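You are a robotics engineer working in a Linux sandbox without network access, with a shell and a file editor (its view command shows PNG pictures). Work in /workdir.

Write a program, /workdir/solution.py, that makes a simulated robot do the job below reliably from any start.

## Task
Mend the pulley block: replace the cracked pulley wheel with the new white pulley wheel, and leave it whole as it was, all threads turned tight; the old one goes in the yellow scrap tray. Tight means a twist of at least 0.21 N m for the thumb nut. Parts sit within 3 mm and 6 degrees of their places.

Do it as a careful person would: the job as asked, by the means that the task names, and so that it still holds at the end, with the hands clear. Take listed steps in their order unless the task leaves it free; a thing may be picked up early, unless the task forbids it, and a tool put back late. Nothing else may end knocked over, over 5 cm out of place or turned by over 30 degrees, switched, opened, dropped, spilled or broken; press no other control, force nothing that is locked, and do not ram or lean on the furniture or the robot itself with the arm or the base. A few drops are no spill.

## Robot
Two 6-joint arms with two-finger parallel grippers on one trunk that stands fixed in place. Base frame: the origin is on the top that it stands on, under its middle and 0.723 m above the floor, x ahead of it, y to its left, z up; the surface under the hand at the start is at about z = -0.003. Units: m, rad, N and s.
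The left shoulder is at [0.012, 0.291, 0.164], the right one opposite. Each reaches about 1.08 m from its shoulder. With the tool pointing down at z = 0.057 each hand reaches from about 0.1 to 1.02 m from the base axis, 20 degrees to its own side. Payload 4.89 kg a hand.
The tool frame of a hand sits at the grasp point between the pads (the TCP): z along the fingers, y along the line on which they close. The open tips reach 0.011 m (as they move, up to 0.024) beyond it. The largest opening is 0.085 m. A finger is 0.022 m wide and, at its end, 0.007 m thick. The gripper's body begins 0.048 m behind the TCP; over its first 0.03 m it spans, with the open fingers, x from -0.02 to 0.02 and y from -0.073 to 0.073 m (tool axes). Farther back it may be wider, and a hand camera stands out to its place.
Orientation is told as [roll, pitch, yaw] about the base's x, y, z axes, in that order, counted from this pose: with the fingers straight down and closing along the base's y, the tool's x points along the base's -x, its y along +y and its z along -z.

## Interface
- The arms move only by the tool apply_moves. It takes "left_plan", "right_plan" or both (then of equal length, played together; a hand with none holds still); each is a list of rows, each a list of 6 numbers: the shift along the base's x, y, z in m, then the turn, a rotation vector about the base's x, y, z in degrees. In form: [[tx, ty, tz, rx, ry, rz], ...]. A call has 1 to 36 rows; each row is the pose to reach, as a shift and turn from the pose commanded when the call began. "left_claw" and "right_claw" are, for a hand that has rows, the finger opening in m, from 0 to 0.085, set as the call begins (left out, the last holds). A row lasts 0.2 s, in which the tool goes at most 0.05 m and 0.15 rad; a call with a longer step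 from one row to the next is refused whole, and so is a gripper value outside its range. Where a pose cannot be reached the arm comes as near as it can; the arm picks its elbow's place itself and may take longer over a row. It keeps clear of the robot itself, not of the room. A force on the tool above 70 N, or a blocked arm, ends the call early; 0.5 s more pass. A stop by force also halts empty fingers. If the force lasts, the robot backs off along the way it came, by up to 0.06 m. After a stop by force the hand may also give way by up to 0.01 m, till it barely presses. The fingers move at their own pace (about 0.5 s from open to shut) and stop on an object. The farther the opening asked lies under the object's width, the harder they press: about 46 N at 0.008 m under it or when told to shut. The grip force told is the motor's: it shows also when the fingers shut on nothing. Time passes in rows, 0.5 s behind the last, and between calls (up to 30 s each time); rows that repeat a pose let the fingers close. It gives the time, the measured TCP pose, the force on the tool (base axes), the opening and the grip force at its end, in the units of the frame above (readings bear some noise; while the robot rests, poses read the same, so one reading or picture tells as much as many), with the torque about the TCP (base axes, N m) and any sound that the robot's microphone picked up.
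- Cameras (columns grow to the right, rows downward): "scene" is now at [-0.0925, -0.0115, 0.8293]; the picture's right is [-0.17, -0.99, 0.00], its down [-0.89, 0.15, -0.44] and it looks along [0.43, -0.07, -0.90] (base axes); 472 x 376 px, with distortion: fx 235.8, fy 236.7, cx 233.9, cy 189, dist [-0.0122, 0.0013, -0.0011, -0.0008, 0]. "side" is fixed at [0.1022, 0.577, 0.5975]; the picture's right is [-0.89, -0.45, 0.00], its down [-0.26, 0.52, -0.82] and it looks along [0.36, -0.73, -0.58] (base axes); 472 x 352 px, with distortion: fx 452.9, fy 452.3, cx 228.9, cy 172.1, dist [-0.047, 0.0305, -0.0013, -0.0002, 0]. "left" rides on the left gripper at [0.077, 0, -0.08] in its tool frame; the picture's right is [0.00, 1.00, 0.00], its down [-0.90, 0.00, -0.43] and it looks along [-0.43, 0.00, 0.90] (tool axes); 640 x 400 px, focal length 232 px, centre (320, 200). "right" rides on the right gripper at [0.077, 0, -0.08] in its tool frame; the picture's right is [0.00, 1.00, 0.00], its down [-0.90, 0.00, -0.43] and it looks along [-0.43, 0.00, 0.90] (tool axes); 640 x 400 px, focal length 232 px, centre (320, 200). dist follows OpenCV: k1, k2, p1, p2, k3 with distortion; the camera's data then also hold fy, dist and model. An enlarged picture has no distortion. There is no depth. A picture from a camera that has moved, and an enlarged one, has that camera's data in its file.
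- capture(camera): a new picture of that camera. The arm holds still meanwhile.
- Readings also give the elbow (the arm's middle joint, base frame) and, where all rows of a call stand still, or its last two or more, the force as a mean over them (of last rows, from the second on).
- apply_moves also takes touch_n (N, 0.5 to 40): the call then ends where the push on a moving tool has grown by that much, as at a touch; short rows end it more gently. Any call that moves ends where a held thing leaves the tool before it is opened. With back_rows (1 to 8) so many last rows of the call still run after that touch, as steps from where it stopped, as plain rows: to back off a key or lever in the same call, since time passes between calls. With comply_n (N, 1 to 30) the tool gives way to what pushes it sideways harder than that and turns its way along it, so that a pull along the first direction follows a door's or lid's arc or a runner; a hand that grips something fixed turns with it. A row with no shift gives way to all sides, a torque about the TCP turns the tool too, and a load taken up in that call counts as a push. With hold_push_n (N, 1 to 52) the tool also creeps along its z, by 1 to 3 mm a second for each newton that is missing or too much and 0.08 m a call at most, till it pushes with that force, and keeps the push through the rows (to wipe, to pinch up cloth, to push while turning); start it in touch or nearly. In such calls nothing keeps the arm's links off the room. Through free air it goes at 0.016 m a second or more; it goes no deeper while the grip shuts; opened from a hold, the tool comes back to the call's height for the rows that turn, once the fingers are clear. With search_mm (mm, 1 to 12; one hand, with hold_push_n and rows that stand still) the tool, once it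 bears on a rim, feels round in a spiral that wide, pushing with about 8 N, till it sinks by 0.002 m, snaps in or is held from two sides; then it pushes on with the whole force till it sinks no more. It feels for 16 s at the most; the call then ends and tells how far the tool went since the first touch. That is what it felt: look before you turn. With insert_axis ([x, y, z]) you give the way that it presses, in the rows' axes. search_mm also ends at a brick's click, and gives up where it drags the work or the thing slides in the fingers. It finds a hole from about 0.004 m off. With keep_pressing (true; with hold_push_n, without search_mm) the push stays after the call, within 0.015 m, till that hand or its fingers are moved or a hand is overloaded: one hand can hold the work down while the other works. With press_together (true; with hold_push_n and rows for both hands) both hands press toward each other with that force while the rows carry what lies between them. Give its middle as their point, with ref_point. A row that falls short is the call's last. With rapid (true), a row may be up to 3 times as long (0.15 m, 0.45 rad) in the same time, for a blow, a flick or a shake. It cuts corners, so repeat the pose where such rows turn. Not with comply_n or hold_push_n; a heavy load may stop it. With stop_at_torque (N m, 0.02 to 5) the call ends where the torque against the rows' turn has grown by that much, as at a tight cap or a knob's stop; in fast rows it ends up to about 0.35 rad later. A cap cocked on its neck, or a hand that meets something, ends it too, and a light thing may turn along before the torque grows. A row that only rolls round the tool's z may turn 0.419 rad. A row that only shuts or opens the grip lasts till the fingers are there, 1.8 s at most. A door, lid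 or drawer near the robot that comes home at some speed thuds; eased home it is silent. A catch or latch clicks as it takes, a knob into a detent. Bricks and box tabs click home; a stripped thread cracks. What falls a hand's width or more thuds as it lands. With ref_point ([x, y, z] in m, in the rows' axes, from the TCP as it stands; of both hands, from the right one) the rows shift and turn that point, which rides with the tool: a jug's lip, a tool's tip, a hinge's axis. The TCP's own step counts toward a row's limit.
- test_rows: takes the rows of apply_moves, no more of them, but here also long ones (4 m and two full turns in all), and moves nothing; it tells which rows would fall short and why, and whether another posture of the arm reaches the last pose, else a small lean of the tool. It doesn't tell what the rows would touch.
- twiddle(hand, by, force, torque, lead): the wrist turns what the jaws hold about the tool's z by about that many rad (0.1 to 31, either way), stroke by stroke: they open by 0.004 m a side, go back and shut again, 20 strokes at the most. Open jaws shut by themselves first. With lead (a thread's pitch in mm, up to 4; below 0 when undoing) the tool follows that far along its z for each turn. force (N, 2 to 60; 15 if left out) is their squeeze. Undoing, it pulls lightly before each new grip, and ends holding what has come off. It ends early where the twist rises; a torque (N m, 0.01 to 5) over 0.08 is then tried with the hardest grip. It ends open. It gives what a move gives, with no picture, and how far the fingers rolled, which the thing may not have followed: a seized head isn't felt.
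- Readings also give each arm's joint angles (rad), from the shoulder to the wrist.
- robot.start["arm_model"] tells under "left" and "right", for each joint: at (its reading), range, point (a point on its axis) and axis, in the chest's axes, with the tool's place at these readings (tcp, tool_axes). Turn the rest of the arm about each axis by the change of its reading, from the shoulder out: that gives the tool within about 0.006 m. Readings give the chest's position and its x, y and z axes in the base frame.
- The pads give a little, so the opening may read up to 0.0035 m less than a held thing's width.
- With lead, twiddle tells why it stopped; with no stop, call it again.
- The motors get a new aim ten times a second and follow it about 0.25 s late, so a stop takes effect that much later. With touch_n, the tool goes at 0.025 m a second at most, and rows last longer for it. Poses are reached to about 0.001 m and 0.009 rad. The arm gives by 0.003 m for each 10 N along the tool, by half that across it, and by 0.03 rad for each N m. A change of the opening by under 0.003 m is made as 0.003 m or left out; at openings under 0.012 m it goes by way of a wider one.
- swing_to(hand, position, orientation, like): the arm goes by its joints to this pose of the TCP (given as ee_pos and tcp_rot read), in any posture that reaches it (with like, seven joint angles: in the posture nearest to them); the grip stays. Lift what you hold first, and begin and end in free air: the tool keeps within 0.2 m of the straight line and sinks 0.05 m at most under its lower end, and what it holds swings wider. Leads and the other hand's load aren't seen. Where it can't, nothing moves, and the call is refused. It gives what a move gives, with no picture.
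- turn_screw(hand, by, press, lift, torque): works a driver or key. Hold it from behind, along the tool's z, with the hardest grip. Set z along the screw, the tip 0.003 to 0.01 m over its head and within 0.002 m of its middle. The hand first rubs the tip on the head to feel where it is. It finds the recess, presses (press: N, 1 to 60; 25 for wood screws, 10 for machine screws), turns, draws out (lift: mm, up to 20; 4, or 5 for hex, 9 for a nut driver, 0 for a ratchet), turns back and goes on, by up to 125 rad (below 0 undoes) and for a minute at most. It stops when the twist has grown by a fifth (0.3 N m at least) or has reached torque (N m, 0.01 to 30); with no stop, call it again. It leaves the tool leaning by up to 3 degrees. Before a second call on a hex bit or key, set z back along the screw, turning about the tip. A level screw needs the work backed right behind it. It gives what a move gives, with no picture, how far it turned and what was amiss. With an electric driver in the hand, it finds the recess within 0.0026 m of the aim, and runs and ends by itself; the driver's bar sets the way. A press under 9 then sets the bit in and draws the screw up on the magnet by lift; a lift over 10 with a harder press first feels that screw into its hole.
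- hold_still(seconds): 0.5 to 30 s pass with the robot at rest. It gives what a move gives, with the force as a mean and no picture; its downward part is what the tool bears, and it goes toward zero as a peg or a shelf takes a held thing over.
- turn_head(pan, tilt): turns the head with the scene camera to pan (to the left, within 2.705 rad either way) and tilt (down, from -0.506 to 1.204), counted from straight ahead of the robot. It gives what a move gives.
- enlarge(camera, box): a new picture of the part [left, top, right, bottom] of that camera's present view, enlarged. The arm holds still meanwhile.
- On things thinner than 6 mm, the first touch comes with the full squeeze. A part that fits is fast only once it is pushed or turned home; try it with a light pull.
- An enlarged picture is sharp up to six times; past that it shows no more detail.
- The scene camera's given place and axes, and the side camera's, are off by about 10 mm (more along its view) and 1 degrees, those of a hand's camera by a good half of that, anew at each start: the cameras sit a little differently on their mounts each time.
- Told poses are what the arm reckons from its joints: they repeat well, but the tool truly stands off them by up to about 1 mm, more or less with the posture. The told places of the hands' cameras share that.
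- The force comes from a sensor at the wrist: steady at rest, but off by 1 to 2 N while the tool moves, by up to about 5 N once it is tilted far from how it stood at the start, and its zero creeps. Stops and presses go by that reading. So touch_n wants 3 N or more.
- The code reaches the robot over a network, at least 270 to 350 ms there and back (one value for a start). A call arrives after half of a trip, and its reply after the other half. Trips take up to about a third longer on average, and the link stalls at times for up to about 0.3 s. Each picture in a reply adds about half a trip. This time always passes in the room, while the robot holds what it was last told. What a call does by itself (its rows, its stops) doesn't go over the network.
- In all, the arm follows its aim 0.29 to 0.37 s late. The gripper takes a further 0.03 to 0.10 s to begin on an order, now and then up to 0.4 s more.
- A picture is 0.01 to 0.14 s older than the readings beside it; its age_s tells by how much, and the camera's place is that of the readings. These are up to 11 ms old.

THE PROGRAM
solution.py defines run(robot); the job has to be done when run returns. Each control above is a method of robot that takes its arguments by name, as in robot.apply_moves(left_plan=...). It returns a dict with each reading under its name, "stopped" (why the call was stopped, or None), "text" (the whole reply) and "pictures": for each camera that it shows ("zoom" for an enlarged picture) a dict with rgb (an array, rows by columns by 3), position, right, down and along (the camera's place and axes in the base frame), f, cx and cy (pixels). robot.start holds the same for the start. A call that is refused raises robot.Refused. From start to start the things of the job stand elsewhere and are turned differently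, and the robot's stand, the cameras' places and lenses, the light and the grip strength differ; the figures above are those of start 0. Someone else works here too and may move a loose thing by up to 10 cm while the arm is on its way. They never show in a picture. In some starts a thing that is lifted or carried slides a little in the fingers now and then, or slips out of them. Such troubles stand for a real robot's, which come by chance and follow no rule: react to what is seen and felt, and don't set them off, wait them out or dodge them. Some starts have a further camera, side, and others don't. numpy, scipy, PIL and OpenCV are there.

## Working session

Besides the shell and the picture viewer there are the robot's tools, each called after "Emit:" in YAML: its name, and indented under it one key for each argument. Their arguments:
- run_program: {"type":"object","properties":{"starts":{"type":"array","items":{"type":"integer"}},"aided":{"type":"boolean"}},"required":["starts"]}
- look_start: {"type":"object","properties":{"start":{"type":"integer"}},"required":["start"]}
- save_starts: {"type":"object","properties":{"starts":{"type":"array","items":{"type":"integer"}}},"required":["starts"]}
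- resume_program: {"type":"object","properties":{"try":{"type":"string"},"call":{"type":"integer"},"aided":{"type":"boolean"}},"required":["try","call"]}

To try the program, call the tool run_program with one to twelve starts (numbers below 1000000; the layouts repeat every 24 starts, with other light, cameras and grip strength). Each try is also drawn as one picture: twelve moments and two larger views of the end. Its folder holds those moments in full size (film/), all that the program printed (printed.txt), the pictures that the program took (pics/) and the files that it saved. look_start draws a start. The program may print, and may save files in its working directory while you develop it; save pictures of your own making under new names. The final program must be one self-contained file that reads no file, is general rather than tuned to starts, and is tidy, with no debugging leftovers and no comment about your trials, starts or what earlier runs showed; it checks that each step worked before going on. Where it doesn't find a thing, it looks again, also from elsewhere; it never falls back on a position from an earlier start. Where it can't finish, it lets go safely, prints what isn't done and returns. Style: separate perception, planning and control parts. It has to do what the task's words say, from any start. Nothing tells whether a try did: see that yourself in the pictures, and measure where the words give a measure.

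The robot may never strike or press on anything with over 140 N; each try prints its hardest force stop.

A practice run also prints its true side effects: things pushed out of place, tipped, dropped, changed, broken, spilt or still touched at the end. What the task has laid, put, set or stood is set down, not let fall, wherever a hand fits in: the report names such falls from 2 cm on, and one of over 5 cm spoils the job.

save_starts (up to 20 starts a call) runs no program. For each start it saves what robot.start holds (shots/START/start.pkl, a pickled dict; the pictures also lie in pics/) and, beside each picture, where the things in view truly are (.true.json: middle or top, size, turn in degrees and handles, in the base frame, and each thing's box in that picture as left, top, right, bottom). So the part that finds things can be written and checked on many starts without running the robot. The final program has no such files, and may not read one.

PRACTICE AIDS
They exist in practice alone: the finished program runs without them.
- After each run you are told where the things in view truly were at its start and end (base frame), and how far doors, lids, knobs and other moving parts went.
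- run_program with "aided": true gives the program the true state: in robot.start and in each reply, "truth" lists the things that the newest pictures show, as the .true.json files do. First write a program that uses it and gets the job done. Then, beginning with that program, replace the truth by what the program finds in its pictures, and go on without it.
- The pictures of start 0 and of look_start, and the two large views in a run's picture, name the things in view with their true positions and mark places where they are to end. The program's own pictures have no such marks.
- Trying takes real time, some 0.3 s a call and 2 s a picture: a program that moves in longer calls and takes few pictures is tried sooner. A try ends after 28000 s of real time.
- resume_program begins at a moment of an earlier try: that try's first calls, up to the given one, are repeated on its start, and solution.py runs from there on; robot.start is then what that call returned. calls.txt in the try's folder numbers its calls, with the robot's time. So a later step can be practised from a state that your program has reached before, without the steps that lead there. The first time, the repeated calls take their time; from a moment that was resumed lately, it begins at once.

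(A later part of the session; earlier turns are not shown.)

```bash
cd /workdir && for s in 1 5; do grep -B13 "] tighten" runs/010_start$s/log.txt | sed 's/, /,/g; s/\[[-0-9.,]*\] F/F/' | cut -c1-170; done
```

```text
[367 698s]   mv  23 -0.0 -0.0 -0.9 [-2.5,-0.2,-270.0] {'stop_at_torque': 0.12} -> 323.9 123.6 90.6 F [0.6,0.6,1.2] Mz -0.05 w 0.0266 32.7 ['stopped in row 2 (left hand): 
[368 699s]   mv  1 0.0 0.0 0.0 [0.0,0.0,0.0] {'left_claw': 0.036} -> 323.9 123.6 90.6 F [0.6,0.2,0.8] Mz 0.01 w 0.0359 0.0 
[369 700s]   mv  1 0.0 -0.0 0.0 [0.0,-0.0,4.4] {} -> 324.0 123.6 90.6 F [0.5,0.0,0.8] Mz 0.01 w 0.0359 0.2 
[370 701s]   mv  1 0.0 0.0 0.0 [0.0,0.0,0.0] {'left_claw': 0.0} -> 323.9 123.6 90.6 F [0.3,-0.4,0.8] Mz -0.01 w 0.0274 36.7 
[371 703s]   mv  5 0.0 -0.0 0.0 [-0.1,0.0,-11.5] {} -> 323.9 123.6 90.6 F [0.4,-0.6,1.3] Mz 0.07 w 0.0274 36.9 
[372 705s]   mv  5 0.0 -0.0 0.0 [-0.1,0.0,-9.3] {} -> 324.0 123.7 90.6 F [0.1,-0.6,1.1] Mz 0.08 w 0.0259 37.1 
[373 707s]   mv  5 0.0 0.0 0.0 [-0.1,-0.0,-8.9] {} -> 324.2 123.7 90.6 F [0.3,0.1,1.3] Mz 0.24 w 0.0259 36.6 
[374 708s]   mv  3 0.0 0.0 0.0 [-0.0,-0.0,-3.4] {} -> 324.4 123.8 90.7 F [3.5,-1.1,1.0] Mz 0.35 w 0.0259 37.7 
[375 710s]   mv  3 0.0 0.0 0.0 [-0.0,-0.0,-1.7] {} -> 324.7 123.7 90.9 F [0.2,-1.1,0.9] Mz 0.23 w 0.0255 36.5 
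[376 711s]   mv  3 0.0 -0.0 0.0 [-0.0,0.0,-3.8] {} -> 324.6 123.7 90.8 F [4.1,-1.1,0.4] Mz 0.33 w 0.0259 36.6 
[377 713s]   mv  3 0.0 -0.0 0.0 [-0.0,0.0,-1.7] {} -> 324.6 123.8 90.8 F [3.7,-1.0,0.7] Mz 0.29 w 0.0259 36.6 
[378 714s]   mv  3 0.0 -0.0 0.0 [-0.0,0.0,-1.7] {} -> 324.6 123.8 90.8 F [1.2,-1.9,0.8] Mz 0.29 w 0.0259 37.1 
[379 716s]   mv  3 0.0 -0.0 0.0 [-0.0,0.0,-1.7] {} -> 324.5 123.7 90.9 F [3.0,0.5,1.3] Mz 0.51 w 0.0259 36.5 
[379 716s] tighten 0.5
--
[427 811s]   mv  12 -0.0 0.0 0.0 [-1.1,2.4,270.0] {} -> 318.2 -0.1 92.7 F [0.4,-0.2,1.3] Mz 0.03 w 0.0363 0.0 
[428 813s]   mv  1 0.0 0.0 0.0 [0.0,0.0,0.0] {'left_claw': 0.021} -> 318.4 -0.1 92.9 F [-0.3,0.1,1.3] Mz 0.06 w 0.0263 27.6 
[429 817s]   mv  12 0.0 -0.0 -0.9 [2.5,-3.2,-270.0] {'stop_at_torque': 0.12} -> 318.2 -0.3 91.9 F [0.6,0.0,1.3] Mz -0.01 w 0.0259 22.8 
[430 818s]   mv  1 0.0 0.0 0.0 [0.0,0.0,0.0] {'left_claw': 0.036} -> 318.2 -0.3 91.9 F [0.6,0.4,1.1] Mz 0.02 w 0.0363 0.1 
[431 821s]   mv  12 -0.0 0.0 0.0 [-3.9,3.1,270.0] {} -> 318.3 -0.2 91.6 F [-0.1,0.4,1.3] Mz 0.01 w 0.0363 0.1 
[432 824s]   mv  1 0.0 0.0 0.0 [0.0,0.0,0.0] {'left_claw': 0.021} -> 318.4 -0.3 91.6 F [0.1,0.1,1.4] Mz 0.03 w 0.0259 21.9 
[433 829s]   mv  23 0.0 -0.0 -0.9 [3.3,-2.3,-270.0] {'stop_at_torque': 0.12} -> 318.3 -0.3 90.6 F [-0.2,0.8,1.8] Mz -0.14 w 0.0259 22.0 ['stopped in row 23 (left hand): t
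[434 830s]   mv  1 0.0 0.0 0.0 [0.0,0.0,0.0] {'left_claw': 0.036} -> 318.3 -0.3 90.5 F [0.3,0.1,0.8] Mz 0.02 w 0.0363 0.0 
[435 834s]   mv  12 -0.0 0.0 0.0 [-2.5,1.0,264.4] {} -> 318.4 -0.1 90.2 F [0.3,0.2,0.6] Mz 0.01 w 0.0363 0.1 
[436 835s]   mv  1 0.0 0.0 0.0 [0.0,0.0,0.0] {'left_claw': 0.0} -> 318.3 -0.2 90.3 F [-0.2,-0.2,0.5] Mz 0.03 w 0.0266 36.9 
[437 837s]   mv  5 -0.0 -0.0 0.0 [0.1,0.0,-10.7] {} -> 318.4 -0.1 90.3 F [-0.6,-0.3,1.1] Mz 0.28 w 0.0266 36.2 
[438 838s]   mv  3 -0.0 0.0 0.0 [0.0,-0.0,-2.1] {} -> 318.4 -0.1 90.3 F [0.4,0.0,1.2] Mz 0.3 w 0.0266 36.9 
[439 840s]   mv  3 -0.0 0.0 0.0 [0.0,-0.0,-1.7] {} -> 318.5 -0.2 90.3 F [0.0,0.2,1.1] Mz 0.35 w 0.0266 36.4 
[439 840s] tighten 0.33999999999999997
[376 689s]   mv  1 0.0 0.0 0.0 [0.0,0.0,0.0] {'left_claw': 0.021} -> 251.5 -57.1 92.5 F [0.2,0.2,0.7] Mz 0.03 w 0.026 20.0 
[377 692s]   mv  12 0.0 -0.0 -0.9 [0.8,-2.9,-270.0] {'stop_at_torque': 0.12} -> 251.4 -57.2 91.6 F [0.9,0.1,-0.4] Mz 0.04 w 0.026 19.9 
[378 694s]   mv  1 0.0 0.0 0.0 [0.0,0.0,0.0] {'left_claw': 0.036} -> 251.4 -57.2 91.5 F [0.3,0.4,-0.4] Mz 0.02 w 0.0364 0.1 
[379 697s]   mv  12 -0.0 0.0 0.0 [-2.1,2.3,269.8] {} -> 251.4 -57.2 92.1 F [0.8,0.1,0.7] Mz 0.01 w 0.0364 0.1 
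[380 698s]   mv  1 0.0 0.0 0.0 [0.0,0.0,0.0] {'left_claw': 0.021} -> 251.5 -57.0 92.4 F [0.8,0.5,0.4] Mz 0.02 w 0.026 20.6 
[381 703s]   mv  12 0.0 -0.0 -0.9 [0.9,-2.6,-270.0] {'stop_at_torque': 0.12} -> 251.6 -57.2 91.2 F [0.9,0.3,0.6] Mz -0.15 w 0.026 19.7 ['stopped in row 12 (left hand): th
[382 704s]   mv  1 0.0 0.0 0.0 [0.0,0.0,0.0] {'left_claw': 0.036} -> 251.6 -57.2 91.1 F [0.4,0.3,0.1] Mz 0.01 w 0.0364 0.1 
[383 708s]   mv  12 -0.0 0.0 0.0 [-0.5,1.3,261.1] {} -> 251.6 -57.3 90.8 F [-0.4,-0.1,0.2] Mz 0.01 w 0.0364 0.0 
[384 709s]   mv  1 0.0 0.0 0.0 [0.0,0.0,0.0] {'left_claw': 0.0} -> 251.5 -57.2 90.9 F [-0.1,0.4,0.6] Mz 0.03 w 0.0272 40.2 
[385 711s]   mv  5 -0.0 -0.0 0.0 [0.0,0.0,-10.7] {} -> 251.6 -57.2 90.9 F [0.6,-0.1,0.0] Mz 0.33 w 0.0272 40.9 
[386 713s]   mv  3 -0.0 -0.0 0.0 [0.0,0.0,-1.7] {} -> 251.7 -57.2 90.9 F [0.2,-0.4,0.1] Mz 0.29 w 0.0272 40.4 
[387 714s]   mv  3 -0.0 -0.0 0.0 [0.0,0.0,-1.7] {} -> 251.9 -57.2 90.9 F [0.5,-0.4,-0.1] Mz 0.31 w 0.0272 40.6 
[388 716s]   mv  3 -0.0 -0.0 0.0 [0.0,0.0,-1.7] {} -> 252.0 -57.2 90.9 F [0.6,0.3,0.6] Mz 0.4 w 0.0272 40.2 
[388 716s] tighten 0.39
--
[448 852s]   mv  1 0.0 0.0 0.0 [0.0,0.0,0.0] {'left_claw': 0.0} -> 253.5 -182.1 90.4 F [0.4,0.0,0.0] Mz 0.0 w 0.028 40.8 
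[449 854s]   mv  5 -0.0 -0.0 0.0 [0.1,0.0,-11.5] {} -> 253.3 -182.0 90.4 F [0.3,0.1,0.0] Mz 0.23 w 0.028 40.6 
[450 856s]   mv  4 -0.0 -0.0 0.0 [0.0,0.0,-4.5] {} -> 253.2 -181.9 90.4 F [-0.7,-0.1,-0.5] Mz 0.28 w 0.028 40.6 
[451 857s]   mv  3 -0.0 0.0 0.0 [0.0,-0.0,-2.8] {} -> 253.0 -181.9 90.4 F [-0.1,0.3,0.1] Mz 0.31 w 0.028 40.5 
[452 859s]   mv  3 -0.0 0.0 0.0 [0.0,-0.0,-1.7] {} -> 253.1 -181.7 90.4 F [-2.9,1.0,0.8] Mz 0.31 w 0.028 41.2 
[453 860s]   mv  3 -0.0 0.0 0.0 [0.0,-0.0,-1.7] {} -> 253.1 -181.6 90.4 F [-1.1,0.3,1.2] Mz 0.25 w 0.028 40.8 
[454 862s]   mv  3 -0.0 -0.0 0.0 [0.0,0.0,-3.8] {} -> 253.0 -181.6 90.4 F [-0.1,0.4,0.6] Mz 0.22 w 0.0276 41.0 
[455 864s]   mv  4 -0.0 -0.0 0.0 [0.0,0.0,-4.8] {} -> 253.1 -181.9 90.3 F [-2.9,0.1,1.0] Mz 0.16 w 0.0276 40.5 
[456 866s]   mv  4 -0.0 -0.0 0.0 [0.0,0.0,-6.9] {} -> 253.5 -181.8 90.3 F [-0.1,1.3,1.1] Mz -0.02 w 0.0268 41.0 
[457 868s]   mv  5 -0.0 -0.0 0.0 [0.0,0.0,-11.5] {} -> 253.5 -181.6 90.4 F [0.9,-0.4,0.2] Mz 0.42 w 0.026 40.7 
[458 869s]   mv  3 -0.0 -0.0 0.0 [0.0,0.0,-1.7] {} -> 253.5 -181.6 90.4 F [0.9,-1.3,-0.4] Mz 0.33 w 0.026 40.9 
[459 871s]   mv  3 -0.0 -0.0 0.0 [0.0,0.0,-1.7] {} -> 253.5 -181.7 90.3 F [0.8,-1.2,-0.1] Mz 0.36 w 0.026 40.5 
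[460 872s]   mv  3 -0.0 -0.0 0.0 [0.0,0.0,-1.7] {} -> 253.5 -181.7 90.3 F [-0.5,1.6,1.1] Mz 0.55 w 0.026 40.6 
[460 872s] tighten 0.52
```

```bash
cd /workdir && ls && wc -l src/* && cat src/a_head.py src/b_fit.py
```

```text
build.sh
exp
mont.py
pics
pk.py
runs
shots
solution.py
src
start0
summ.py
t1.py
t2.py
t3.py
t4.py
t5.py
t6.py
t7.py
t_col.py
t_col2.py
t_dim.py
t_dim2.py
t_fit.py
tl.py
  106 src/a_head.py
  297 src/b_fit.py
  217 src/c_find.py
  137 src/d_plan.py
  204 src/e_control.py
  444 src/f_job.py
   67 src/z_dev.py
 1472 total
"""Mend the pulley block: take it apart, swap the cracked wheel, and build it up again.

One hand does the work and finds everything with its own camera, which it first
calibrates on the block.  The file has four parts: perception, planning, control
and the job that ties them together.

Frames: a part has its origin in the middle of its underside, z up and x along its
length; the block's y points to the leaflet.  A hand has its origin at the TCP, z pointing up the fingers, y along the
closing line, and its camera on the -x side.  Units are m, rad and N.
"""
from collections import namedtuple

import cv2
import numpy as np
from scipy.spatial.transform import Rotation

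# ======================================================================================
# Geometry of the parts and of the hand
# ======================================================================================

PLATE_SIZE = (0.180, 0.070, 0.005)
PLATE_HOLE, PLATE_HOLE_AT = 0.003, (0.078, 0.023)
COVER_SIZE = (0.160, 0.032, 0.010)
COVER_STUD_HOLE, COVER_AXLE_HOLE = 0.0045, 0.0055
NUT_RADIUS, NUT_BORE, NUT_HEIGHT, NUT_COLLAR = 0.0137, 0.0043, 0.017, 0.005
WHEEL_RADIUS, WHEEL_BUSH, WHEEL_BORE = 0.025, 0.008, 0.0052
WHEEL_HEIGHT, WHEEL_CHAMFER = 0.020, 0.0008
TRAY_SIZE, TRAY_FLOOR = (0.108, 0.118, 0.025), 0.004
STUD_AT, STUD_TOP, AXLE_TOP = 0.062, 0.071, 0.056
LOWER_SEAT, UPPER_SEAT, COVER_SEAT, NUT_SEAT = 0.005, 0.025, 0.047, 0.057
THREAD_PITCH, THREAD_LENGTH = 0.00125, 0.0078
BOARD_SIZE, BOARD_AT = (0.40, 0.34, 0.009), 0.07

UP = np.array([0.0, 0.0, 1.0])
OPEN = 0.085


def tip_reach(opening):
    """How far the fingertips stand beyond the TCP at this opening."""
    return float(np.interp(opening, [0.0, 0.028, 0.04, 0.05, 0.06, 0.07, 0.085],
                           [0.0242, 0.0239, 0.0229, 0.0213, 0.0191, 0.0166, 0.0112]))


def wrapped(angle, period=2 * np.pi):
    return (angle + period / 2) % period - period / 2


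def turn_matrix(rotation_vector):
    return cv2.Rodrigues(np.asarray(rotation_vector, float))[0]


class Pose:
    """A rigid placement: position p and rotation matrix R."""

    def __init__(self, p=(0, 0, 0), R=None):
        self.p = np.array(p, float)
        self.R = np.eye(3) if R is None else R

    @staticmethod
    def level(p, yaw=0.0):
        return Pose(p, turn_matrix(yaw * UP))

    def __matmul__(self, other):
        return Pose(self.p + self.R @ other.p, self.R @ other.R)

    def __call__(self, points):
        return np.asarray(points, float) @ self.R.T + self.p

    def inverse(self):
        return Pose(-self.R.T @ self.p, self.R.T)

    def nudged(self, step):
        """Shifted by step[:3] and turned about its own origin by step[3:], in outer axes."""
        return Pose(self.p + step[:3], turn_matrix(step[3:]) @ self.R)

    def raised(self, by):
        return Pose(self.p + by * UP, self.R)

    def at_height(self, z):
        return self.raised(z - self.p[2])

    def turned(self, by):
        return Pose(self.p, turn_matrix(by * UP) @ self.R)

    def upright(self):
        return Pose.level(self.p, self.yaw)

    @property
    def yaw(self):
        return float(np.arctan2(self.R[1, 0] - self.R[0, 1], self.R[0, 0] + self.R[1, 1]))

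    @property
    def tilt(self):
        return float(np.arccos(np.clip(self.R[2, 2], -1, 1)))


def apart(a, b):
    """Distance between two poses as seen from above."""
    return float(np.linalg.norm((a.p - b.p)[:2]))




def turn_between(a, b):
    """The rotation vector that takes the axes of pose a to those of pose b."""
    return Rotation.from_matrix(b.R @ a.R.T).as_rotvec()
# ======================================================================================
# Perception: pictures
# ======================================================================================

def camera_pose(picture):
    axes = np.column_stack([picture["right"], picture["down"], picture["along"]])
    return Pose(picture["position"], Rotation.from_matrix(axes).as_matrix())


class View:
    """A picture without distortion, the place it was taken from, and which pixels count."""

    def __init__(self, picture, correction=None, balance=1.0):
        self.told = camera_pose(picture)
        self.pose = self.told @ (correction or Pose())
        self.f = float(picture["f"])
        self.centre = np.array([picture["cx"], picture["cy"]], float) - 0.5
        self.rgb = cv2.GaussianBlur((picture["rgb"] * balance).astype(np.float32), (0, 0), 0.7)
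        self.usable = np.ones(self.rgb.shape[:2], np.float32)
        self.hand = None
        self._blurred = {1: self.rgb}

    def depth(self, points):
        return np.maximum((points - self.pose.p) @ self.pose.R[:, 2], 1e-3)

    def project(self, points):
        local = (points - self.pose.p) @ self.pose.R
        return self.centre + self.f * local[..., :2] / np.maximum(local[..., 2:], 1e-3)

    def on_level(self, pixels, z):
        """Where the rays through these pixels meet the level plane at height z."""
        slope = (np.asarray(pixels, float) - self.centre) / self.f
        rays = slope @ self.pose.R[:, :2].T + self.pose.R[:, 2]
        return self.pose.p + rays * (z - self.pose.p[2]) / np.minimum(rays[..., 2:], -0.05)

    def blurred(self, stride):
        if stride not in self._blurred:
            self._blurred[stride] = cv2.GaussianBlur(self.rgb, (0, 0), 0.6 * stride)
        return self._blurred[stride]

    def sees(self, points):
        return sample(self.usable, self.project(points)) > 0.99

    def colours(self, points):
        return sample(self.rgb, self.project(points))

    def hide(self, points):
        """Leave out whatever lies behind the convex body with these corners."""
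        pixels = np.clip(self.project(points), -5000, 5000).astype(np.int32)
        cv2.fillConvexPoly(self.usable, cv2.convexHull(pixels), 0.0)


def sample(image, pixels):
    """Values of an image at an array of pixel positions; zero outside it."""
    grid = np.asarray(pixels, np.float32)
    if grid.size == 0:
        return np.zeros(grid.shape[:-1] + image.shape[2:], np.float32)
    flat = grid.reshape(-1, grid.shape[-2], 2) if grid.ndim > 1 else grid.reshape(1, 1, 2)
    values = cv2.remap(image, np.clip(flat, -9, 9000), None, cv2.INTER_LINEAR)
    return values.reshape(grid.shape[:-1] + image.shape[2:])


# ======================================================================================
# Perception: edge models of the parts
# ======================================================================================

# An edge is a row of points with their tangents, a point on its inner side, a cue (the mix
# of red, green and blue that the inner side has more of, or None for any contrast), and
# how far the real edge may lie from it.
Edge = namedtuple("Edge", "points tangents inside cue slack", defaults=[0.0005])
DARKER = (-0.33, -0.33, -0.33)
REDDER = (1.0, -0.7, -0.3)
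YELLOWER = (0.2, 0.8, -1.0)
GREYER = (-1.0, 0.0, 1.0)


def ring(radius, z=0.0, count=32, at=(0.0, 0.0)):
    angles = np.linspace(0, 2 * np.pi, count, endpoint=False)
    return np.column_stack([at[0] + radius * np.cos(angles), at[1] + radius * np.sin(angles),
                            np.full(count, z)])


def rectangle(size, z=0.0):
    return np.array([[x * size[0] / 2, y * size[1] / 2, z]
                     for x, y in ((1, 1), (-1, 1), (-1, -1), (1, -1))])


def box_corners(xs, ys, zs):
    return np.array([[x, y, z] for x in xs for y in ys for z in zs], float)


def circle_edge(radius, z, cue, count=32, at=(0.0, 0.0)):
    points, middle = ring(radius, z, count, at), np.array([at[0], at[1], z])
    return Edge(points, np.cross(UP, points - middle) / radius, middle, cue)


def prism_outline(base, height, eye, cue, spacing, uprights=True):
    """The outline of an upright convex prism as it is seen from the eye."""
    ahead, rise, floor = np.roll(base, -1, axis=0), height * UP, base[0, 2]
    facing = np.sum((eye - base) * np.cross(ahead - base, UP), axis=1) > 0
    top, foot = facing != (eye[2] > floor + height), facing != (eye[2] < floor)
    corner = (facing != np.roll(facing, 1)) & uprights
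    starts = np.vstack([base[top] + rise, base[foot], base[corner]])
    spans = np.vstack([ahead[top] + rise, ahead[foot], base[corner] + rise]) - starts
    lengths = np.linalg.norm(spans, axis=1)
    counts = np.maximum(1, np.round(lengths / spacing)).astype(int)
    which = np.repeat(np.arange(len(counts)), counts)
    shares = np.concatenate([(np.arange(count) + 0.5) / count for count in counts])
    return Edge(starts[which] + spans[which] * shares[:, None], (spans / lengths[:, None])[which],
                base.mean(axis=0) + rise / 2, cue)


def facing_ends(eye, height):
    """Heights of those flat ends of a part that the eye looks onto, not just along."""
    margin = 0.3 * np.linalg.norm(eye)
    return [z for z, lead in ((height, eye[2] - height), (0.0, -eye[2])) if lead > margin]


def nut_edges(eye):
    knob = ring(NUT_RADIUS, NUT_COLLAR, 60)
    return [prism_outline(knob, NUT_HEIGHT - NUT_COLLAR, eye, REDDER, 0.003)] + [
        circle_edge(NUT_BORE, z, None, 24) for z in facing_ends(eye, NUT_HEIGHT)]


def wheel_edges(eye):
    rim = ring(WHEEL_RADIUS, WHEEL_CHAMFER, 72)
    edges = [prism_outline(rim, WHEEL_HEIGHT - 2 * WHEEL_CHAMFER, eye, None, 0.003, False)]
    for z in facing_ends(eye, WHEEL_HEIGHT):
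        edges += [circle_edge(WHEEL_BUSH, z, YELLOWER), circle_edge(WHEEL_BORE, z, None, 16)]
    return edges


def cover_edges(eye):
    edges = [prism_outline(rectangle(COVER_SIZE), COVER_SIZE[2], eye, None, 0.0025)]
    for z in facing_ends(eye, COVER_SIZE[2]):
        edges += [circle_edge(radius, z, None, 20, (x, 0.0)) for x, radius in (
            (-STUD_AT, COVER_STUD_HOLE), (0.0, COVER_AXLE_HOLE), (STUD_AT, COVER_STUD_HOLE))]
    return edges


def tray_edges(eye):
    outline = prism_outline(rectangle(TRAY_SIZE), TRAY_SIZE[2], eye, YELLOWER, 0.004, False)
    return [outline._replace(slack=0.002)]


def plate_edges(eye):
    holes = rectangle(2 * np.array(PLATE_HOLE_AT))
    return [prism_outline(rectangle(PLATE_SIZE), PLATE_SIZE[2], eye, GREYER, 0.003)] + [
        circle_edge(PLATE_HOLE, PLATE_SIZE[2], DARKER, 16, hole[:2]) for hole in holes]


# ======================================================================================
# Perception: fitting the models to pictures
# ======================================================================================

Match = namedtuple("Match", "points normals pixels contrast scale share")
Fit = namedtuple("Fit", "pose score share")
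SLIDE, RISE, ROLL, PITCH, TURN = (0, 1), (2,), (3,), (4,), (5,)
FINE_SEARCH = (0.003, 0.002, 0.0012, 0.0008, 0.0008)
ROUGH_SEARCH = (0.006, 0.004) + FINE_SEARCH
LEAST_CONTRAST = 0.05


def match_edges(view, model, pose, width):
    """For each visible point of the model, find the clearest edge within width of it."""
    edges = model(pose.inverse()(view.pose.p))
    points = np.vstack([edge.points for edge in edges])
    tangents = np.vstack([edge.tangents for edge in edges])
    insides = np.vstack([np.tile(edge.inside, (len(edge.points), 1)) for edge in edges])
    cues = np.vstack([np.tile(edge.cue or (0, 0, 0), (len(edge.points), 1)) for edge in edges])

    pixels = view.project(pose(points))
    along = view.project(pose(points + 1e-4 * tangents)) - pixels
    normals = along[:, ::-1] * (1, -1) / (np.linalg.norm(along, axis=1, keepdims=True) + 1e-12)
    inward = np.sum(normals * (pixels - view.project(pose(insides))), axis=1) < 0
    normals[inward] *= -1

    scale = view.f / np.maximum(view.depth(pose(points)), 0.04)
    reach = max(2.5, width * float(np.median(scale)))
    stride = max(1, int(reach / 7))
    count = int(np.ceil(reach / stride))
    offsets = np.arange(-count - 2, count + 3) * stride
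    lines = pixels[:, None] + offsets[:, None] * normals[:, None]
    seen = sample(view.usable, lines).min(axis=1) > 0.99
    profiles = sample(view.blurred(stride), lines)
    profiles /= profiles.mean(axis=1, keepdims=True) + 10.0
    steps = profiles[:, :-2] - profiles[:, 2:]
    response = np.where(cues.any(axis=1)[:, None], np.einsum("nkc,nc->nk", steps, cues),
                        np.linalg.norm(steps, axis=2) / np.sqrt(3))

    before, middle, after = response[:, :-2], response[:, 1:-1], response[:, 2:]
    peaks = np.where((middle >= before) & (middle >= after), np.maximum(middle, 0), 0)
    best = np.argmax(peaks * (1 - 0.5 * (offsets[2:-2] / offsets[-3]) ** 2), axis=1)
    at = np.arange(len(points)), best
    bend = np.minimum(before[at] - 2 * middle[at] + after[at], -1e-6)
    offset = offsets[2:-2][best] + stride * np.clip((before[at] - after[at]) / (2 * bend), -1, 1)
    found = pixels + offset[:, None] * normals
    return Match(points[seen], normals[seen], found[seen], peaks[at][seen], scale[seen],
                 float(seen.mean()))


def misfits(view, pose, match):
    """How far each model point lies from its edge, in m at the part."""
    gaps = view.project(pose(match.points)) - match.pixels
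    return np.sum(gaps * match.normals, axis=1) / match.scale


def robust_step(misfit_of, count, matches, width):
    """The change of count parameters that best removes the misfits, ignoring stray edges."""
    misfit = misfit_of(np.zeros(count))
    slopes = np.column_stack([(misfit_of(1e-5 * unit) - misfit) / 1e-5 for unit in np.eye(count)])
    contrast = np.concatenate([match.contrast for match in matches])
    trust = np.clip(contrast / (3 * LEAST_CONTRAST), 0, 1) ** 2
    spread = np.maximum(0.35 * width, 0.7 / np.concatenate([match.scale for match in matches]))
    step, weights = np.zeros(count), trust
    for _ in range(6):
        normal = slopes.T @ (slopes * weights[:, None]) + 1e-5 * np.eye(count)
        step = -np.linalg.solve(normal, slopes.T @ (weights * misfit))
        weights = trust / (1 + ((misfit + slopes @ step) / spread) ** 2) ** 2
    return step


def spread_over(freedoms, values):
    step = np.zeros(6)
    step[list(freedoms)] = values
    return step


def rate(view, model, pose):
    """The share of the model's visible points that lie on an edge, and the share visible."""
    slack = max(edge.slack for edge in model(pose.inverse()(view.pose.p)))
    match = match_edges(view, model, pose, 2 * slack)
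    near = np.abs(misfits(view, pose, match)) < np.maximum(slack, 0.9 / match.scale)
    hits = near & (match.contrast > LEAST_CONTRAST)
    return Fit(pose, float(hits.mean()) if len(hits) >= 20 else 0.0, match.share)


def fit(view, model, pose, freedoms, widths=FINE_SEARCH, frame=None):
    """Move a model onto the edges in the view, in the given freedoms of the given frame."""
    def misfit_of(values):
        return misfits(view, frame @ local.nudged(spread_over(freedoms, values)), match)

    frame = frame or Pose()
    local = frame.inverse() @ pose
    for width in widths:
        match = match_edges(view, model, frame @ local, width)
        if np.count_nonzero(match.contrast > LEAST_CONTRAST) < 15:
            return Fit(frame @ local, 0.0, match.share)
        step = spread_over(freedoms, robust_step(misfit_of, len(freedoms), [match], width))
        excess = max(1.0, np.linalg.norm(step[:3]) / 0.008, np.linalg.norm(step[3:]) / 0.2)
        local = local.nudged(step / excess)
    return rate(view, model, frame @ local)


def nut_seats(block):
    return [block @ Pose((side * STUD_AT, 0, NUT_SEAT)) for side in (-1, 1)]


def calibrate(views, blocks):
    """Find how the camera truly sits on its mount from views of the whole block.

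    blocks holds where each view, uncorrected, shows the block.  Returns the correction
    of the camera's pose, the block's pose, and how far the views still disagree on it.
    The camera's height is left as told, since views from an upright hand cannot show it.
    """
    def members(block):
        return [(nut_edges, seat) for seat in nut_seats(block)] + [(plate_edges, block)]

    def changed(values):
        return (correction.nudged(np.r_[values[:2] @ across_hand, values[2:5]]),
                block.nudged(spread_over(SLIDE + RISE + TURN, values[5:])))

    def misfit_of(values):
        mount, placed = changed(values)
        for view in views:
            view.pose = view.told @ mount
        poses = [pose for _, pose in members(placed)]
        return np.concatenate([misfits(view, poses[index], match)
                               for view, index, match in sightings])

    correction, block, sightings = Pose(), blocks[0], []
    across_hand = np.linalg.svd(views[0].told.R[2:])[2][1:]
    for view, seen in zip(views, blocks):
        for index, seat in enumerate(nut_seats(seen)):
            nut = fit(view, nut_edges, seat, SLIDE, ROUGH_SEARCH).pose
            sightings.append((view, index, match_edges(view, nut_edges, nut, 0.0015)))
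    for width in (0.1, 0.02, 0.004) + FINE_SEARCH:
        if width in FINE_SEARCH:
            sightings = [(view, index, match_edges(view, model, pose, width))
                         for view in views for index, (model, pose) in enumerate(members(block))]
        matches = [match for _, _, match in sightings]
        correction, block = changed(robust_step(misfit_of, 9, matches, width))
        for view in views:
            view.pose = view.told @ correction
    gaps = [apart(fit(view, nut_edges, seat, SLIDE, ROUGH_SEARCH).pose, seat)
            for view in views for seat in nut_seats(block)]
    return correction, block, float(np.median(gaps))
```

```bash
cd /workdir && cat src/c_find.py src/d_plan.py
```

```text
# ======================================================================================
# Perception: finding things by colour and shape
# ======================================================================================

# Hues as log ratios of red to green and of green to blue.
HUES = {"grey": (0.0, 0.0), "wood": (0.18, 0.29), "brown": (0.30, 0.52), "yellow": (0.2, 0.8),
        "red": (0.8, 0.11), "blue": (-0.42, -0.48), "green": (-0.6, 0.3), "pink": (0.5, -0.3),
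        "orange": (0.7, 0.65)}

# shade tells whether a grey thing is lighter (1) or darker (-1) than a grey table top.
Kind = namedtuple("Kind", "size is_round edges hue shade")
NUT = Kind((0.028, 0.028, NUT_HEIGHT), True, nut_edges, "red", 0)
WHITE_WHEEL = Kind((0.05, 0.05, WHEEL_HEIGHT), True, wheel_edges, "grey", 1)
BLUE_WHEEL = WHITE_WHEEL._replace(hue="blue", shade=0)
BROWN_WHEEL = WHITE_WHEEL._replace(hue="brown", shade=0)
COVER = Kind(COVER_SIZE, False, cover_edges, "grey", -1)
TRAY = Kind(TRAY_SIZE, False, tray_edges, "yellow", 0)
CELL = 0.0025
SOUND, CLEAR = 0.55, 0.8   # scores from which a fit is believed, and needs no second opinion
LEVEL = 0.07               # a lean below this is taken for none


def chroma(colours):
    logs = np.log(colours + 6.0)
    return logs[..., :2] - logs[..., 1:]


def has_hue(colours, hue):
    gaps = chroma(colours)[..., None, :] - np.array(list(HUES.values()), np.float32)
    return np.argmin(np.sum(gaps ** 2, axis=-1), axis=-1) == list(HUES).index(hue)


def white_balance(colours, hue):
    """The gains of red, green and blue that give most of these colours that hue."""
    cast = np.median(chroma(colours.reshape(-1, 3)), axis=0) - HUES[hue]
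    return np.exp([-cast[0], 0.0, cast[1]])


def corners(kind, margin=0.0):
    """The corners of a part's convex hull, grown by a margin."""
    size = np.array(kind.size) + 2 * margin
    return np.vstack([ring(size[0] / 2, z, 16) if kind.is_round else rectangle(size, z)
                      for z in (-margin, kind.size[2] + margin)])


def outline_distance(kind, points):
    """How far points lie outside a part's outline as seen from above; below 0 inside."""
    if kind.is_round:
        return np.linalg.norm(points[..., :2], axis=-1) - kind.size[0] / 2
    beyond = np.abs(points[..., :2]) - np.array(kind.size[:2]) / 2
    return np.linalg.norm(np.maximum(beyond, 0), axis=-1) + np.minimum(beyond.max(axis=-1), 0)


def level_grid(half_x, half_y, z=0.0, cell=CELL):
    x, y = np.meshgrid(*[np.arange(-int(half / cell), int(half / cell) + 1) * cell
                         for half in (half_x, half_y)])
    return np.dstack([x, y, np.full_like(x, z)])


def hue_share(view, kind, pose):
    """How much of what the view shows at the part's place has the part's hue."""
    points = level_grid(kind.size[0] / 2, kind.size[1] / 2, kind.size[2] / 2)
    points = pose(points[outline_distance(kind, points) < -0.002])
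    points = points[view.sees(points)]
    return float(has_hue(view.colours(points), kind.hue).mean()) if len(points) else 0.0


def is_bare(view, points):
    """Whether the view shows nothing but wood, lit or in shadow, at these points."""
    colours = view.colours(points[view.sees(points)])
    return len(colours) == 0 or np.mean(has_hue(colours, "wood") | has_hue(colours, "brown")) > 0.95


def candidates(view, kind, ground, half_size, most=4):
    """Likely poses of a part that lies flat on the ground around its origin, best first."""
    points = level_grid(*half_size, kind.size[2])
    colours, seen = view.colours(ground(points)), view.sees(ground(points))
    layers = np.dstack([has_hue(colours, kind.hue), np.log(colours.mean(axis=-1) + 6.0), seen])
    layers = (layers * seen[..., None]).astype(np.float32)

    def means(stencil):
        sums = cv2.filter2D(layers, -1, stencil / stencil.sum(), borderType=cv2.BORDER_CONSTANT)
        share = np.maximum(sums[..., 2], 0.01)
        return sums[..., 0] / share, sums[..., 1] / share, share

    radius = np.hypot(*kind.size[:2]) / 2 + 0.015
    yaws = [0.0] if kind.is_round else np.radians(np.arange(-90, 90, 6))
    scores = []
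    for yaw in yaws:
        distance = outline_distance(kind, Pose.level((0, 0, 0), -yaw)(level_grid(radius, radius)))
        alike, light, share = means(distance < -0.001)
        alike_around, light_around, share_around = means((distance > 0.001) & (distance < 0.011))
        standing_out = np.maximum(1 - alike_around, kind.shade * (light - light_around))
        standing_out = np.minimum(standing_out, 1)
        if kind.edges is wheel_edges:
            standing_out = (standing_out + 1 - means(distance < WHEEL_BUSH - WHEEL_RADIUS)[0]) / 2
        scores.append(alike ** 2 * standing_out * np.minimum(share, share_around) ** 0.5)
    best, turns, found = np.max(scores, axis=0), np.argmax(scores, axis=0), []
    while len(found) < most and best.max() > 0.15:
        at = np.unravel_index(best.argmax(), best.shape)
        found.append(ground @ Pose.level(points[at] * (1, 1, 0), yaws[turns[at]]))
        best[np.linalg.norm(points - points[at], axis=-1) < 0.7 * kind.size[0]] = 0
    return found


def best_fit(view, kind, starts, freedoms, frame=None):
    """The best of the fits from these starts that show the right hue."""
    best = Fit(None, 0.0, 0.0)
    for start in starts:
        found = fit(view, kind.edges, start, freedoms + (() if kind.is_round else TURN),
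                    ROUGH_SEARCH, frame)
        if (found.score > best.score and found.share > 0.3
                and hue_share(view, kind, found.pose) > 0.4):
            best = found
        if best.score > 0.9:
            break
    return best


def find_resting(view, kind, guess):
    """The pose of a part that rests near the guess, at any height and lean, or None."""
    ground = guess.upright()
    starts = [guess] + candidates(view, kind, ground, np.full(2, kind.size[0] / 2 + 0.03), 2)
    best = best_fit(view, kind, starts, SLIDE)
    if best.score < CLEAR:
        rays = [(start.p - view.pose.p) / (start.p - view.pose.p)[2] for start in starts]
        starts = [Pose(start.p + rise * ray, start.R) for rise in (0, 0.01, -0.01, 0.025, 0.055)
                  for start, ray in zip(starts, rays)]
        free = best_fit(view, kind, starts, SLIDE + RISE + ROLL + PITCH)
        if free.score > best.score + 0.1:
            best = free
    if best.score < SOUND:
        return None
    return best.pose if best.pose.tilt > LEVEL else best.pose.upright()


def find_held(view, kind, in_hand):
    """Where a part sits in the hand's frame, given where it was gripped, or None."""
    slides = [(x, 0, z, 0, pitch, 0) for pitch in (0, 0.15, -0.15, 0.4, -0.4)
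              for x in (0, 0.007, -0.007) for z in (0, -0.007)]
    best = best_fit(view, kind, [view.hand @ in_hand.nudged(slide) for slide in slides],
                    SLIDE + RISE + PITCH, view.hand)
    if best.score < SOUND:
        return None
    found = view.hand.inverse() @ best.pose
    return found if found.tilt > 0.03 else found.upright()


def find_block(view, ground, half_size):
    """The whole block, told by two red nuts with the grey cover between them, or None."""
    nuts = candidates(view, NUT, ground.raised(NUT_SEAT), half_size, most=8)
    for count, second in enumerate(nuts):
        for first in nuts[:count]:
            left, right = sorted((first.p, second.p), key=lambda p: -p[1])
            block = Pose.level((left + right) / 2 - NUT_SEAT * UP,
                               np.arctan2(right[1] - left[1], right[0] - left[0]))
            if (abs(apart(first, second) - 2 * STUD_AT) < 0.018
                    and hue_share(view, COVER, block.raised(COVER_SEAT)) > 0.45):
                return block
    return None


def finger_bodies(opening):
    """Convex bodies, in the hand's frame, that enclose the two fingers."""
    tip, half = -tip_reach(opening), opening / 2
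    pad = box_corners((-0.012, 0.012), (half, half + 0.009), (tip - 0.001, tip + 0.04))
    links = np.vstack([box_corners((-0.009, 0.009), (half + 0.007, half + 0.015), (tip + 0.004,)),
                       box_corners((-0.015, 0.015), (half + 0.003, half + 0.028), (tip + 0.036,)),
                       box_corners((-0.02, 0.02), (half / 2 + 0.002, half + 0.036), (0.05, 0.07))])
    return [body * (1, side, 1) for body in (pad, links) for side in (-1, 1)]


class HandCamera:
    """Takes calibrated views with a hand's camera, the fingers masked out."""

    def __init__(self, robot, arm):
        self.robot, self.arm = robot, arm
        self.correction, self.balance = Pose(), 1.0
        self.finder = View(robot.capture(camera=arm.side)["pictures"][arm.side])
        self.mount = arm.pose.inverse() @ self.finder.told

    def wide(self):
        return self._view(self.robot.capture(camera=self.arm.side)["pictures"][self.arm.side])

    def close_up(self, points):
        """A view enlarged as far as it still takes in these points."""
        self.finder.pose = self.arm.pose @ self.mount @ self.correction
        whole = np.array(self.finder.rgb.shape[1::-1], float)
        pixels = np.clip(self.finder.project(points), 0, whole)
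        low, high = pixels.min(axis=0), pixels.max(axis=0)
        size = whole * max(np.max((high - low) / whole), 1 / 6)
        corner = np.clip((low + high - size) / 2, 0, whole - size)
        box = [int(round(value)) for value in np.r_[corner, corner + size]]
        return self._view(self.robot.enlarge(camera=self.arm.side, box=box)["pictures"]["zoom"])

    def raise_by(self, height):
        """Correct the camera's place along the fingers."""
        self.correction = self.correction.nudged(np.r_[height * self.mount.R[2], 0, 0, 0])

    def _view(self, picture):
        view = View(picture, self.correction, self.balance)
        view.hand = view.told @ self.mount.inverse()
        for body in finger_bodies(self.arm.opening):
            view.hide(view.hand(body))
        return view


def head_views(robot):
    """Views from the head of the top in front of the robot: its middle, then all round."""
    for pan, tilt in ((0, 1.1), (0.4, 1.1), (-0.4, 1.1), (0, 0.9)):
        robot.turn_head(pan=pan, tilt=tilt)
        height, width = robot.start["pictures"]["scene"]["rgb"].shape[:2]
        box = [int(share * length) for share in (0.29, 0.71) for length in (width, height)]
        picture = robot.enlarge(camera="scene", box=box)["pictures"]["zoom"]
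        yield View(picture, balance=white_balance(picture["rgb"].astype(np.float32), "grey"))


# ======================================================================================
# Planning
# ======================================================================================

HOVER = 0.12   # height of the TCP over the board at which a carried part clears everything


class Part:
    """A thing of the job: its seat on the block, if any, and where it was last seen resting."""

    def __init__(self, name, kind, seat=None):
        self.name, self.kind = name, kind
        self.seat = None if seat is None else Pose(seat)
        self.pose = None


def approach_opening(kind):
    return kind.size[1] + 0.012


def grip_height(kind):
    """Height of the TCP over a part's underside: the fingertips end just short of it."""
    return tip_reach(kind.size[1]) + (NUT_COLLAR - 0.001 if kind is NUT else 0.0015)


def pin_top(kind):
    """Height over the board at which a part leaves the studs or the axle."""
    return AXLE_TOP if kind.edges is wheel_edges else STUD_TOP


def pins(block, level):
    """Convex bodies that enclose the studs and the axle from this height up."""
    low = level - block.p[2]
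    return [block(np.vstack([ring(0.005, z, 12, (x, 0)) for z in (low, top)]))
            for x, top in ((-STUD_AT, STUD_TOP), (0, AXLE_TOP), (STUD_AT, STUD_TOP)) if top > low]


def fixtures(block):
    """The plate in its corner stops, the two studs, and the leaflet behind the board."""
    def solid(size, is_round=False):
        return Kind(size, is_round, None, None, 0)

    leaflet = Pose((0, BOARD_AT + BOARD_SIZE[1] / 2, 0), turn_matrix((-0.25, 0, 0)))
    return [(solid((0.2, 0.09, 0.006)), block),
            (solid((0.42, 0.2, 0.28)), block @ leaflet @ Pose((0, 0.1, 0)))] + [
        (solid((0.016, 0.016, STUD_TOP), True), block @ Pose((side * STUD_AT, 0, 0)))
        for side in (-1, 1)]


def hand_points(opening):
    """Points on the outside of the fingers, the gripper's body and its camera."""
    tip, half = -tip_reach(opening), opening / 2
    finger = np.vstack([box_corners((-0.011, 0, 0.011), (half, half + 0.008), (tip, tip + 0.02)),
                        box_corners((-0.009, 0.009), (half + 0.014,), (tip + 0.012,)),
                        box_corners((-0.015, 0.015), (half + 0.026,), (tip + 0.036,)),
                        box_corners((-0.02, 0.02), (0.073,), (0.048,)),
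                        box_corners((-0.105, -0.08, -0.05), (0, 0.03), (0.06, 0.1))])
    return np.vstack([finger, finger * (1, -1, 1), ring(0.05, 0.12, 12)])


def clearance(points, obstacles):
    """The least distance from rows of points to the obstacles; the tray counts by its walls."""
    least = np.inf
    for kind, pose in obstacles:
        local = pose.inverse()(points)
        across = outline_distance(kind, local)
        across = np.abs(across) - 0.004 if kind is TRAY else across
        least = np.minimum(least, np.maximum(across, local[..., 2] - kind.size[2]).min(axis=-1))
    return least


def by_room(hands, opening, obstacles, block):
    """Those hand poses that touch nothing: roomy ones first, then those along the block."""
    points = hand_points(opening)
    rooms = [clearance(hand(points), obstacles) for hand in hands]
    merits = [min(room, 0.01) - 0.001 * np.linalg.norm(turn_between(block, hand))
              for room, hand in zip(rooms, hands)]
    return [hands[index] for index in np.argsort(merits)[::-1] if rooms[index] > -0.002]


def grip_poses(part, obstacles, block):
    """Hand poses from which the part can be gripped, best first."""
    turns = np.arange(0, 2 * np.pi, np.pi / 12 if part.kind.is_round else np.pi)
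    if part.kind.is_round:
        turns += block.yaw - part.pose.yaw
    hands = [part.pose @ Pose.level(grip_height(part.kind) * UP, turn) for turn in turns]
    return by_room(hands, approach_opening(part.kind), obstacles, block)


def tray_poses(tray, kind, in_hand, obstacles, block):
    """Hand poses that stand the held part in the middle of the tray, best first."""
    hands = [tray.pose.raised(TRAY_FLOOR).turned(turn) @ in_hand.inverse()
             for turn in np.arange(4) * np.pi / 2]
    return by_room(hands, approach_opening(kind), obstacles, block)


def parking_poses(kind, in_hand, obstacles, block, most=30):
    """Hand poses that stand the held part on a free spot of the board, best first."""
    inside = level_grid(kind.size[0] / 2, kind.size[1] / 2, cell=0.012)
    footprint = np.vstack([corners(kind), inside[outline_distance(kind, inside) < 0]])
    points = np.vstack([footprint, in_hand.inverse()(hand_points(approach_opening(kind)))])
    solids = [(shape._replace(hue=None), pose) for shape, pose in obstacles]
    board = block @ Pose((0, BOARD_AT, 0))
    spots = level_grid(BOARD_SIZE[0] / 2, BOARD_SIZE[1] / 2, cell=0.012).reshape(-1, 1, 3)
    options = []
    for turn in (0, np.pi / 2, -np.pi / 2):
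        placed = Pose().turned(turn)
        reach = np.abs(spots + placed(footprint)).max(axis=1)[:, :2]
        room = np.minimum(clearance(board(spots + placed(points)), solids),
                          np.min(np.array(BOARD_SIZE[:2]) / 2 - reach, axis=1))
        merit = np.minimum(room, 0.025) - 0.05 * np.linalg.norm(spots[:, 0], axis=1)
        options += [(merit[index] - 0.003 * abs(turn), Pose.level(spots[index, 0], turn))
                    for index in np.flatnonzero(room > 0.005)]
    options.sort(key=lambda option: -option[0])
    return [board @ spot @ in_hand.inverse() for _, spot in options[:most]]


def calibration_poses(block):
    """Hand poses that show the block from all round and from two heights."""
    return [block @ Pose.level((x, y, z), turn) for x, y, z, turn in (
        (0, 0, 0.19, 0), (0, 0, 0.14, -np.pi / 2), (0, -0.04, 0.14, 0), (0, 0.04, 0.14, 0),
        (0, 0, 0.14, np.pi), (0, 0, 0.14, np.pi / 2))]


def survey_poses(block):
    """Hand poses that between them show the whole board and the table around it."""
    return [block @ Pose.level((x, y, z), turn) for x, y, z, turn in (
        (0, 0.03, 0.25, np.pi / 2), (0.1, 0.05, 0.25, 0), (-0.1, 0.05, 0.25, np.pi),
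        (0.05, -0.04, 0.22, np.pi / 2), (-0.08, 0.05, 0.22, 0), (0, 0.12, 0.22, np.pi / 2),
        (0, 0.03, 0.22, -np.pi / 2), (-0.22, 0.02, 0.25, np.pi / 2), (0.18, 0.08, 0.25, 0))]


def sweep_poses():
    """Hand poses that show the top in front of the robot while the block is not yet found."""
    return [Pose.level((x, y, 0.34), 0) for x in (0.35, 0.45) for y in (0, 0.2, -0.15)]
```

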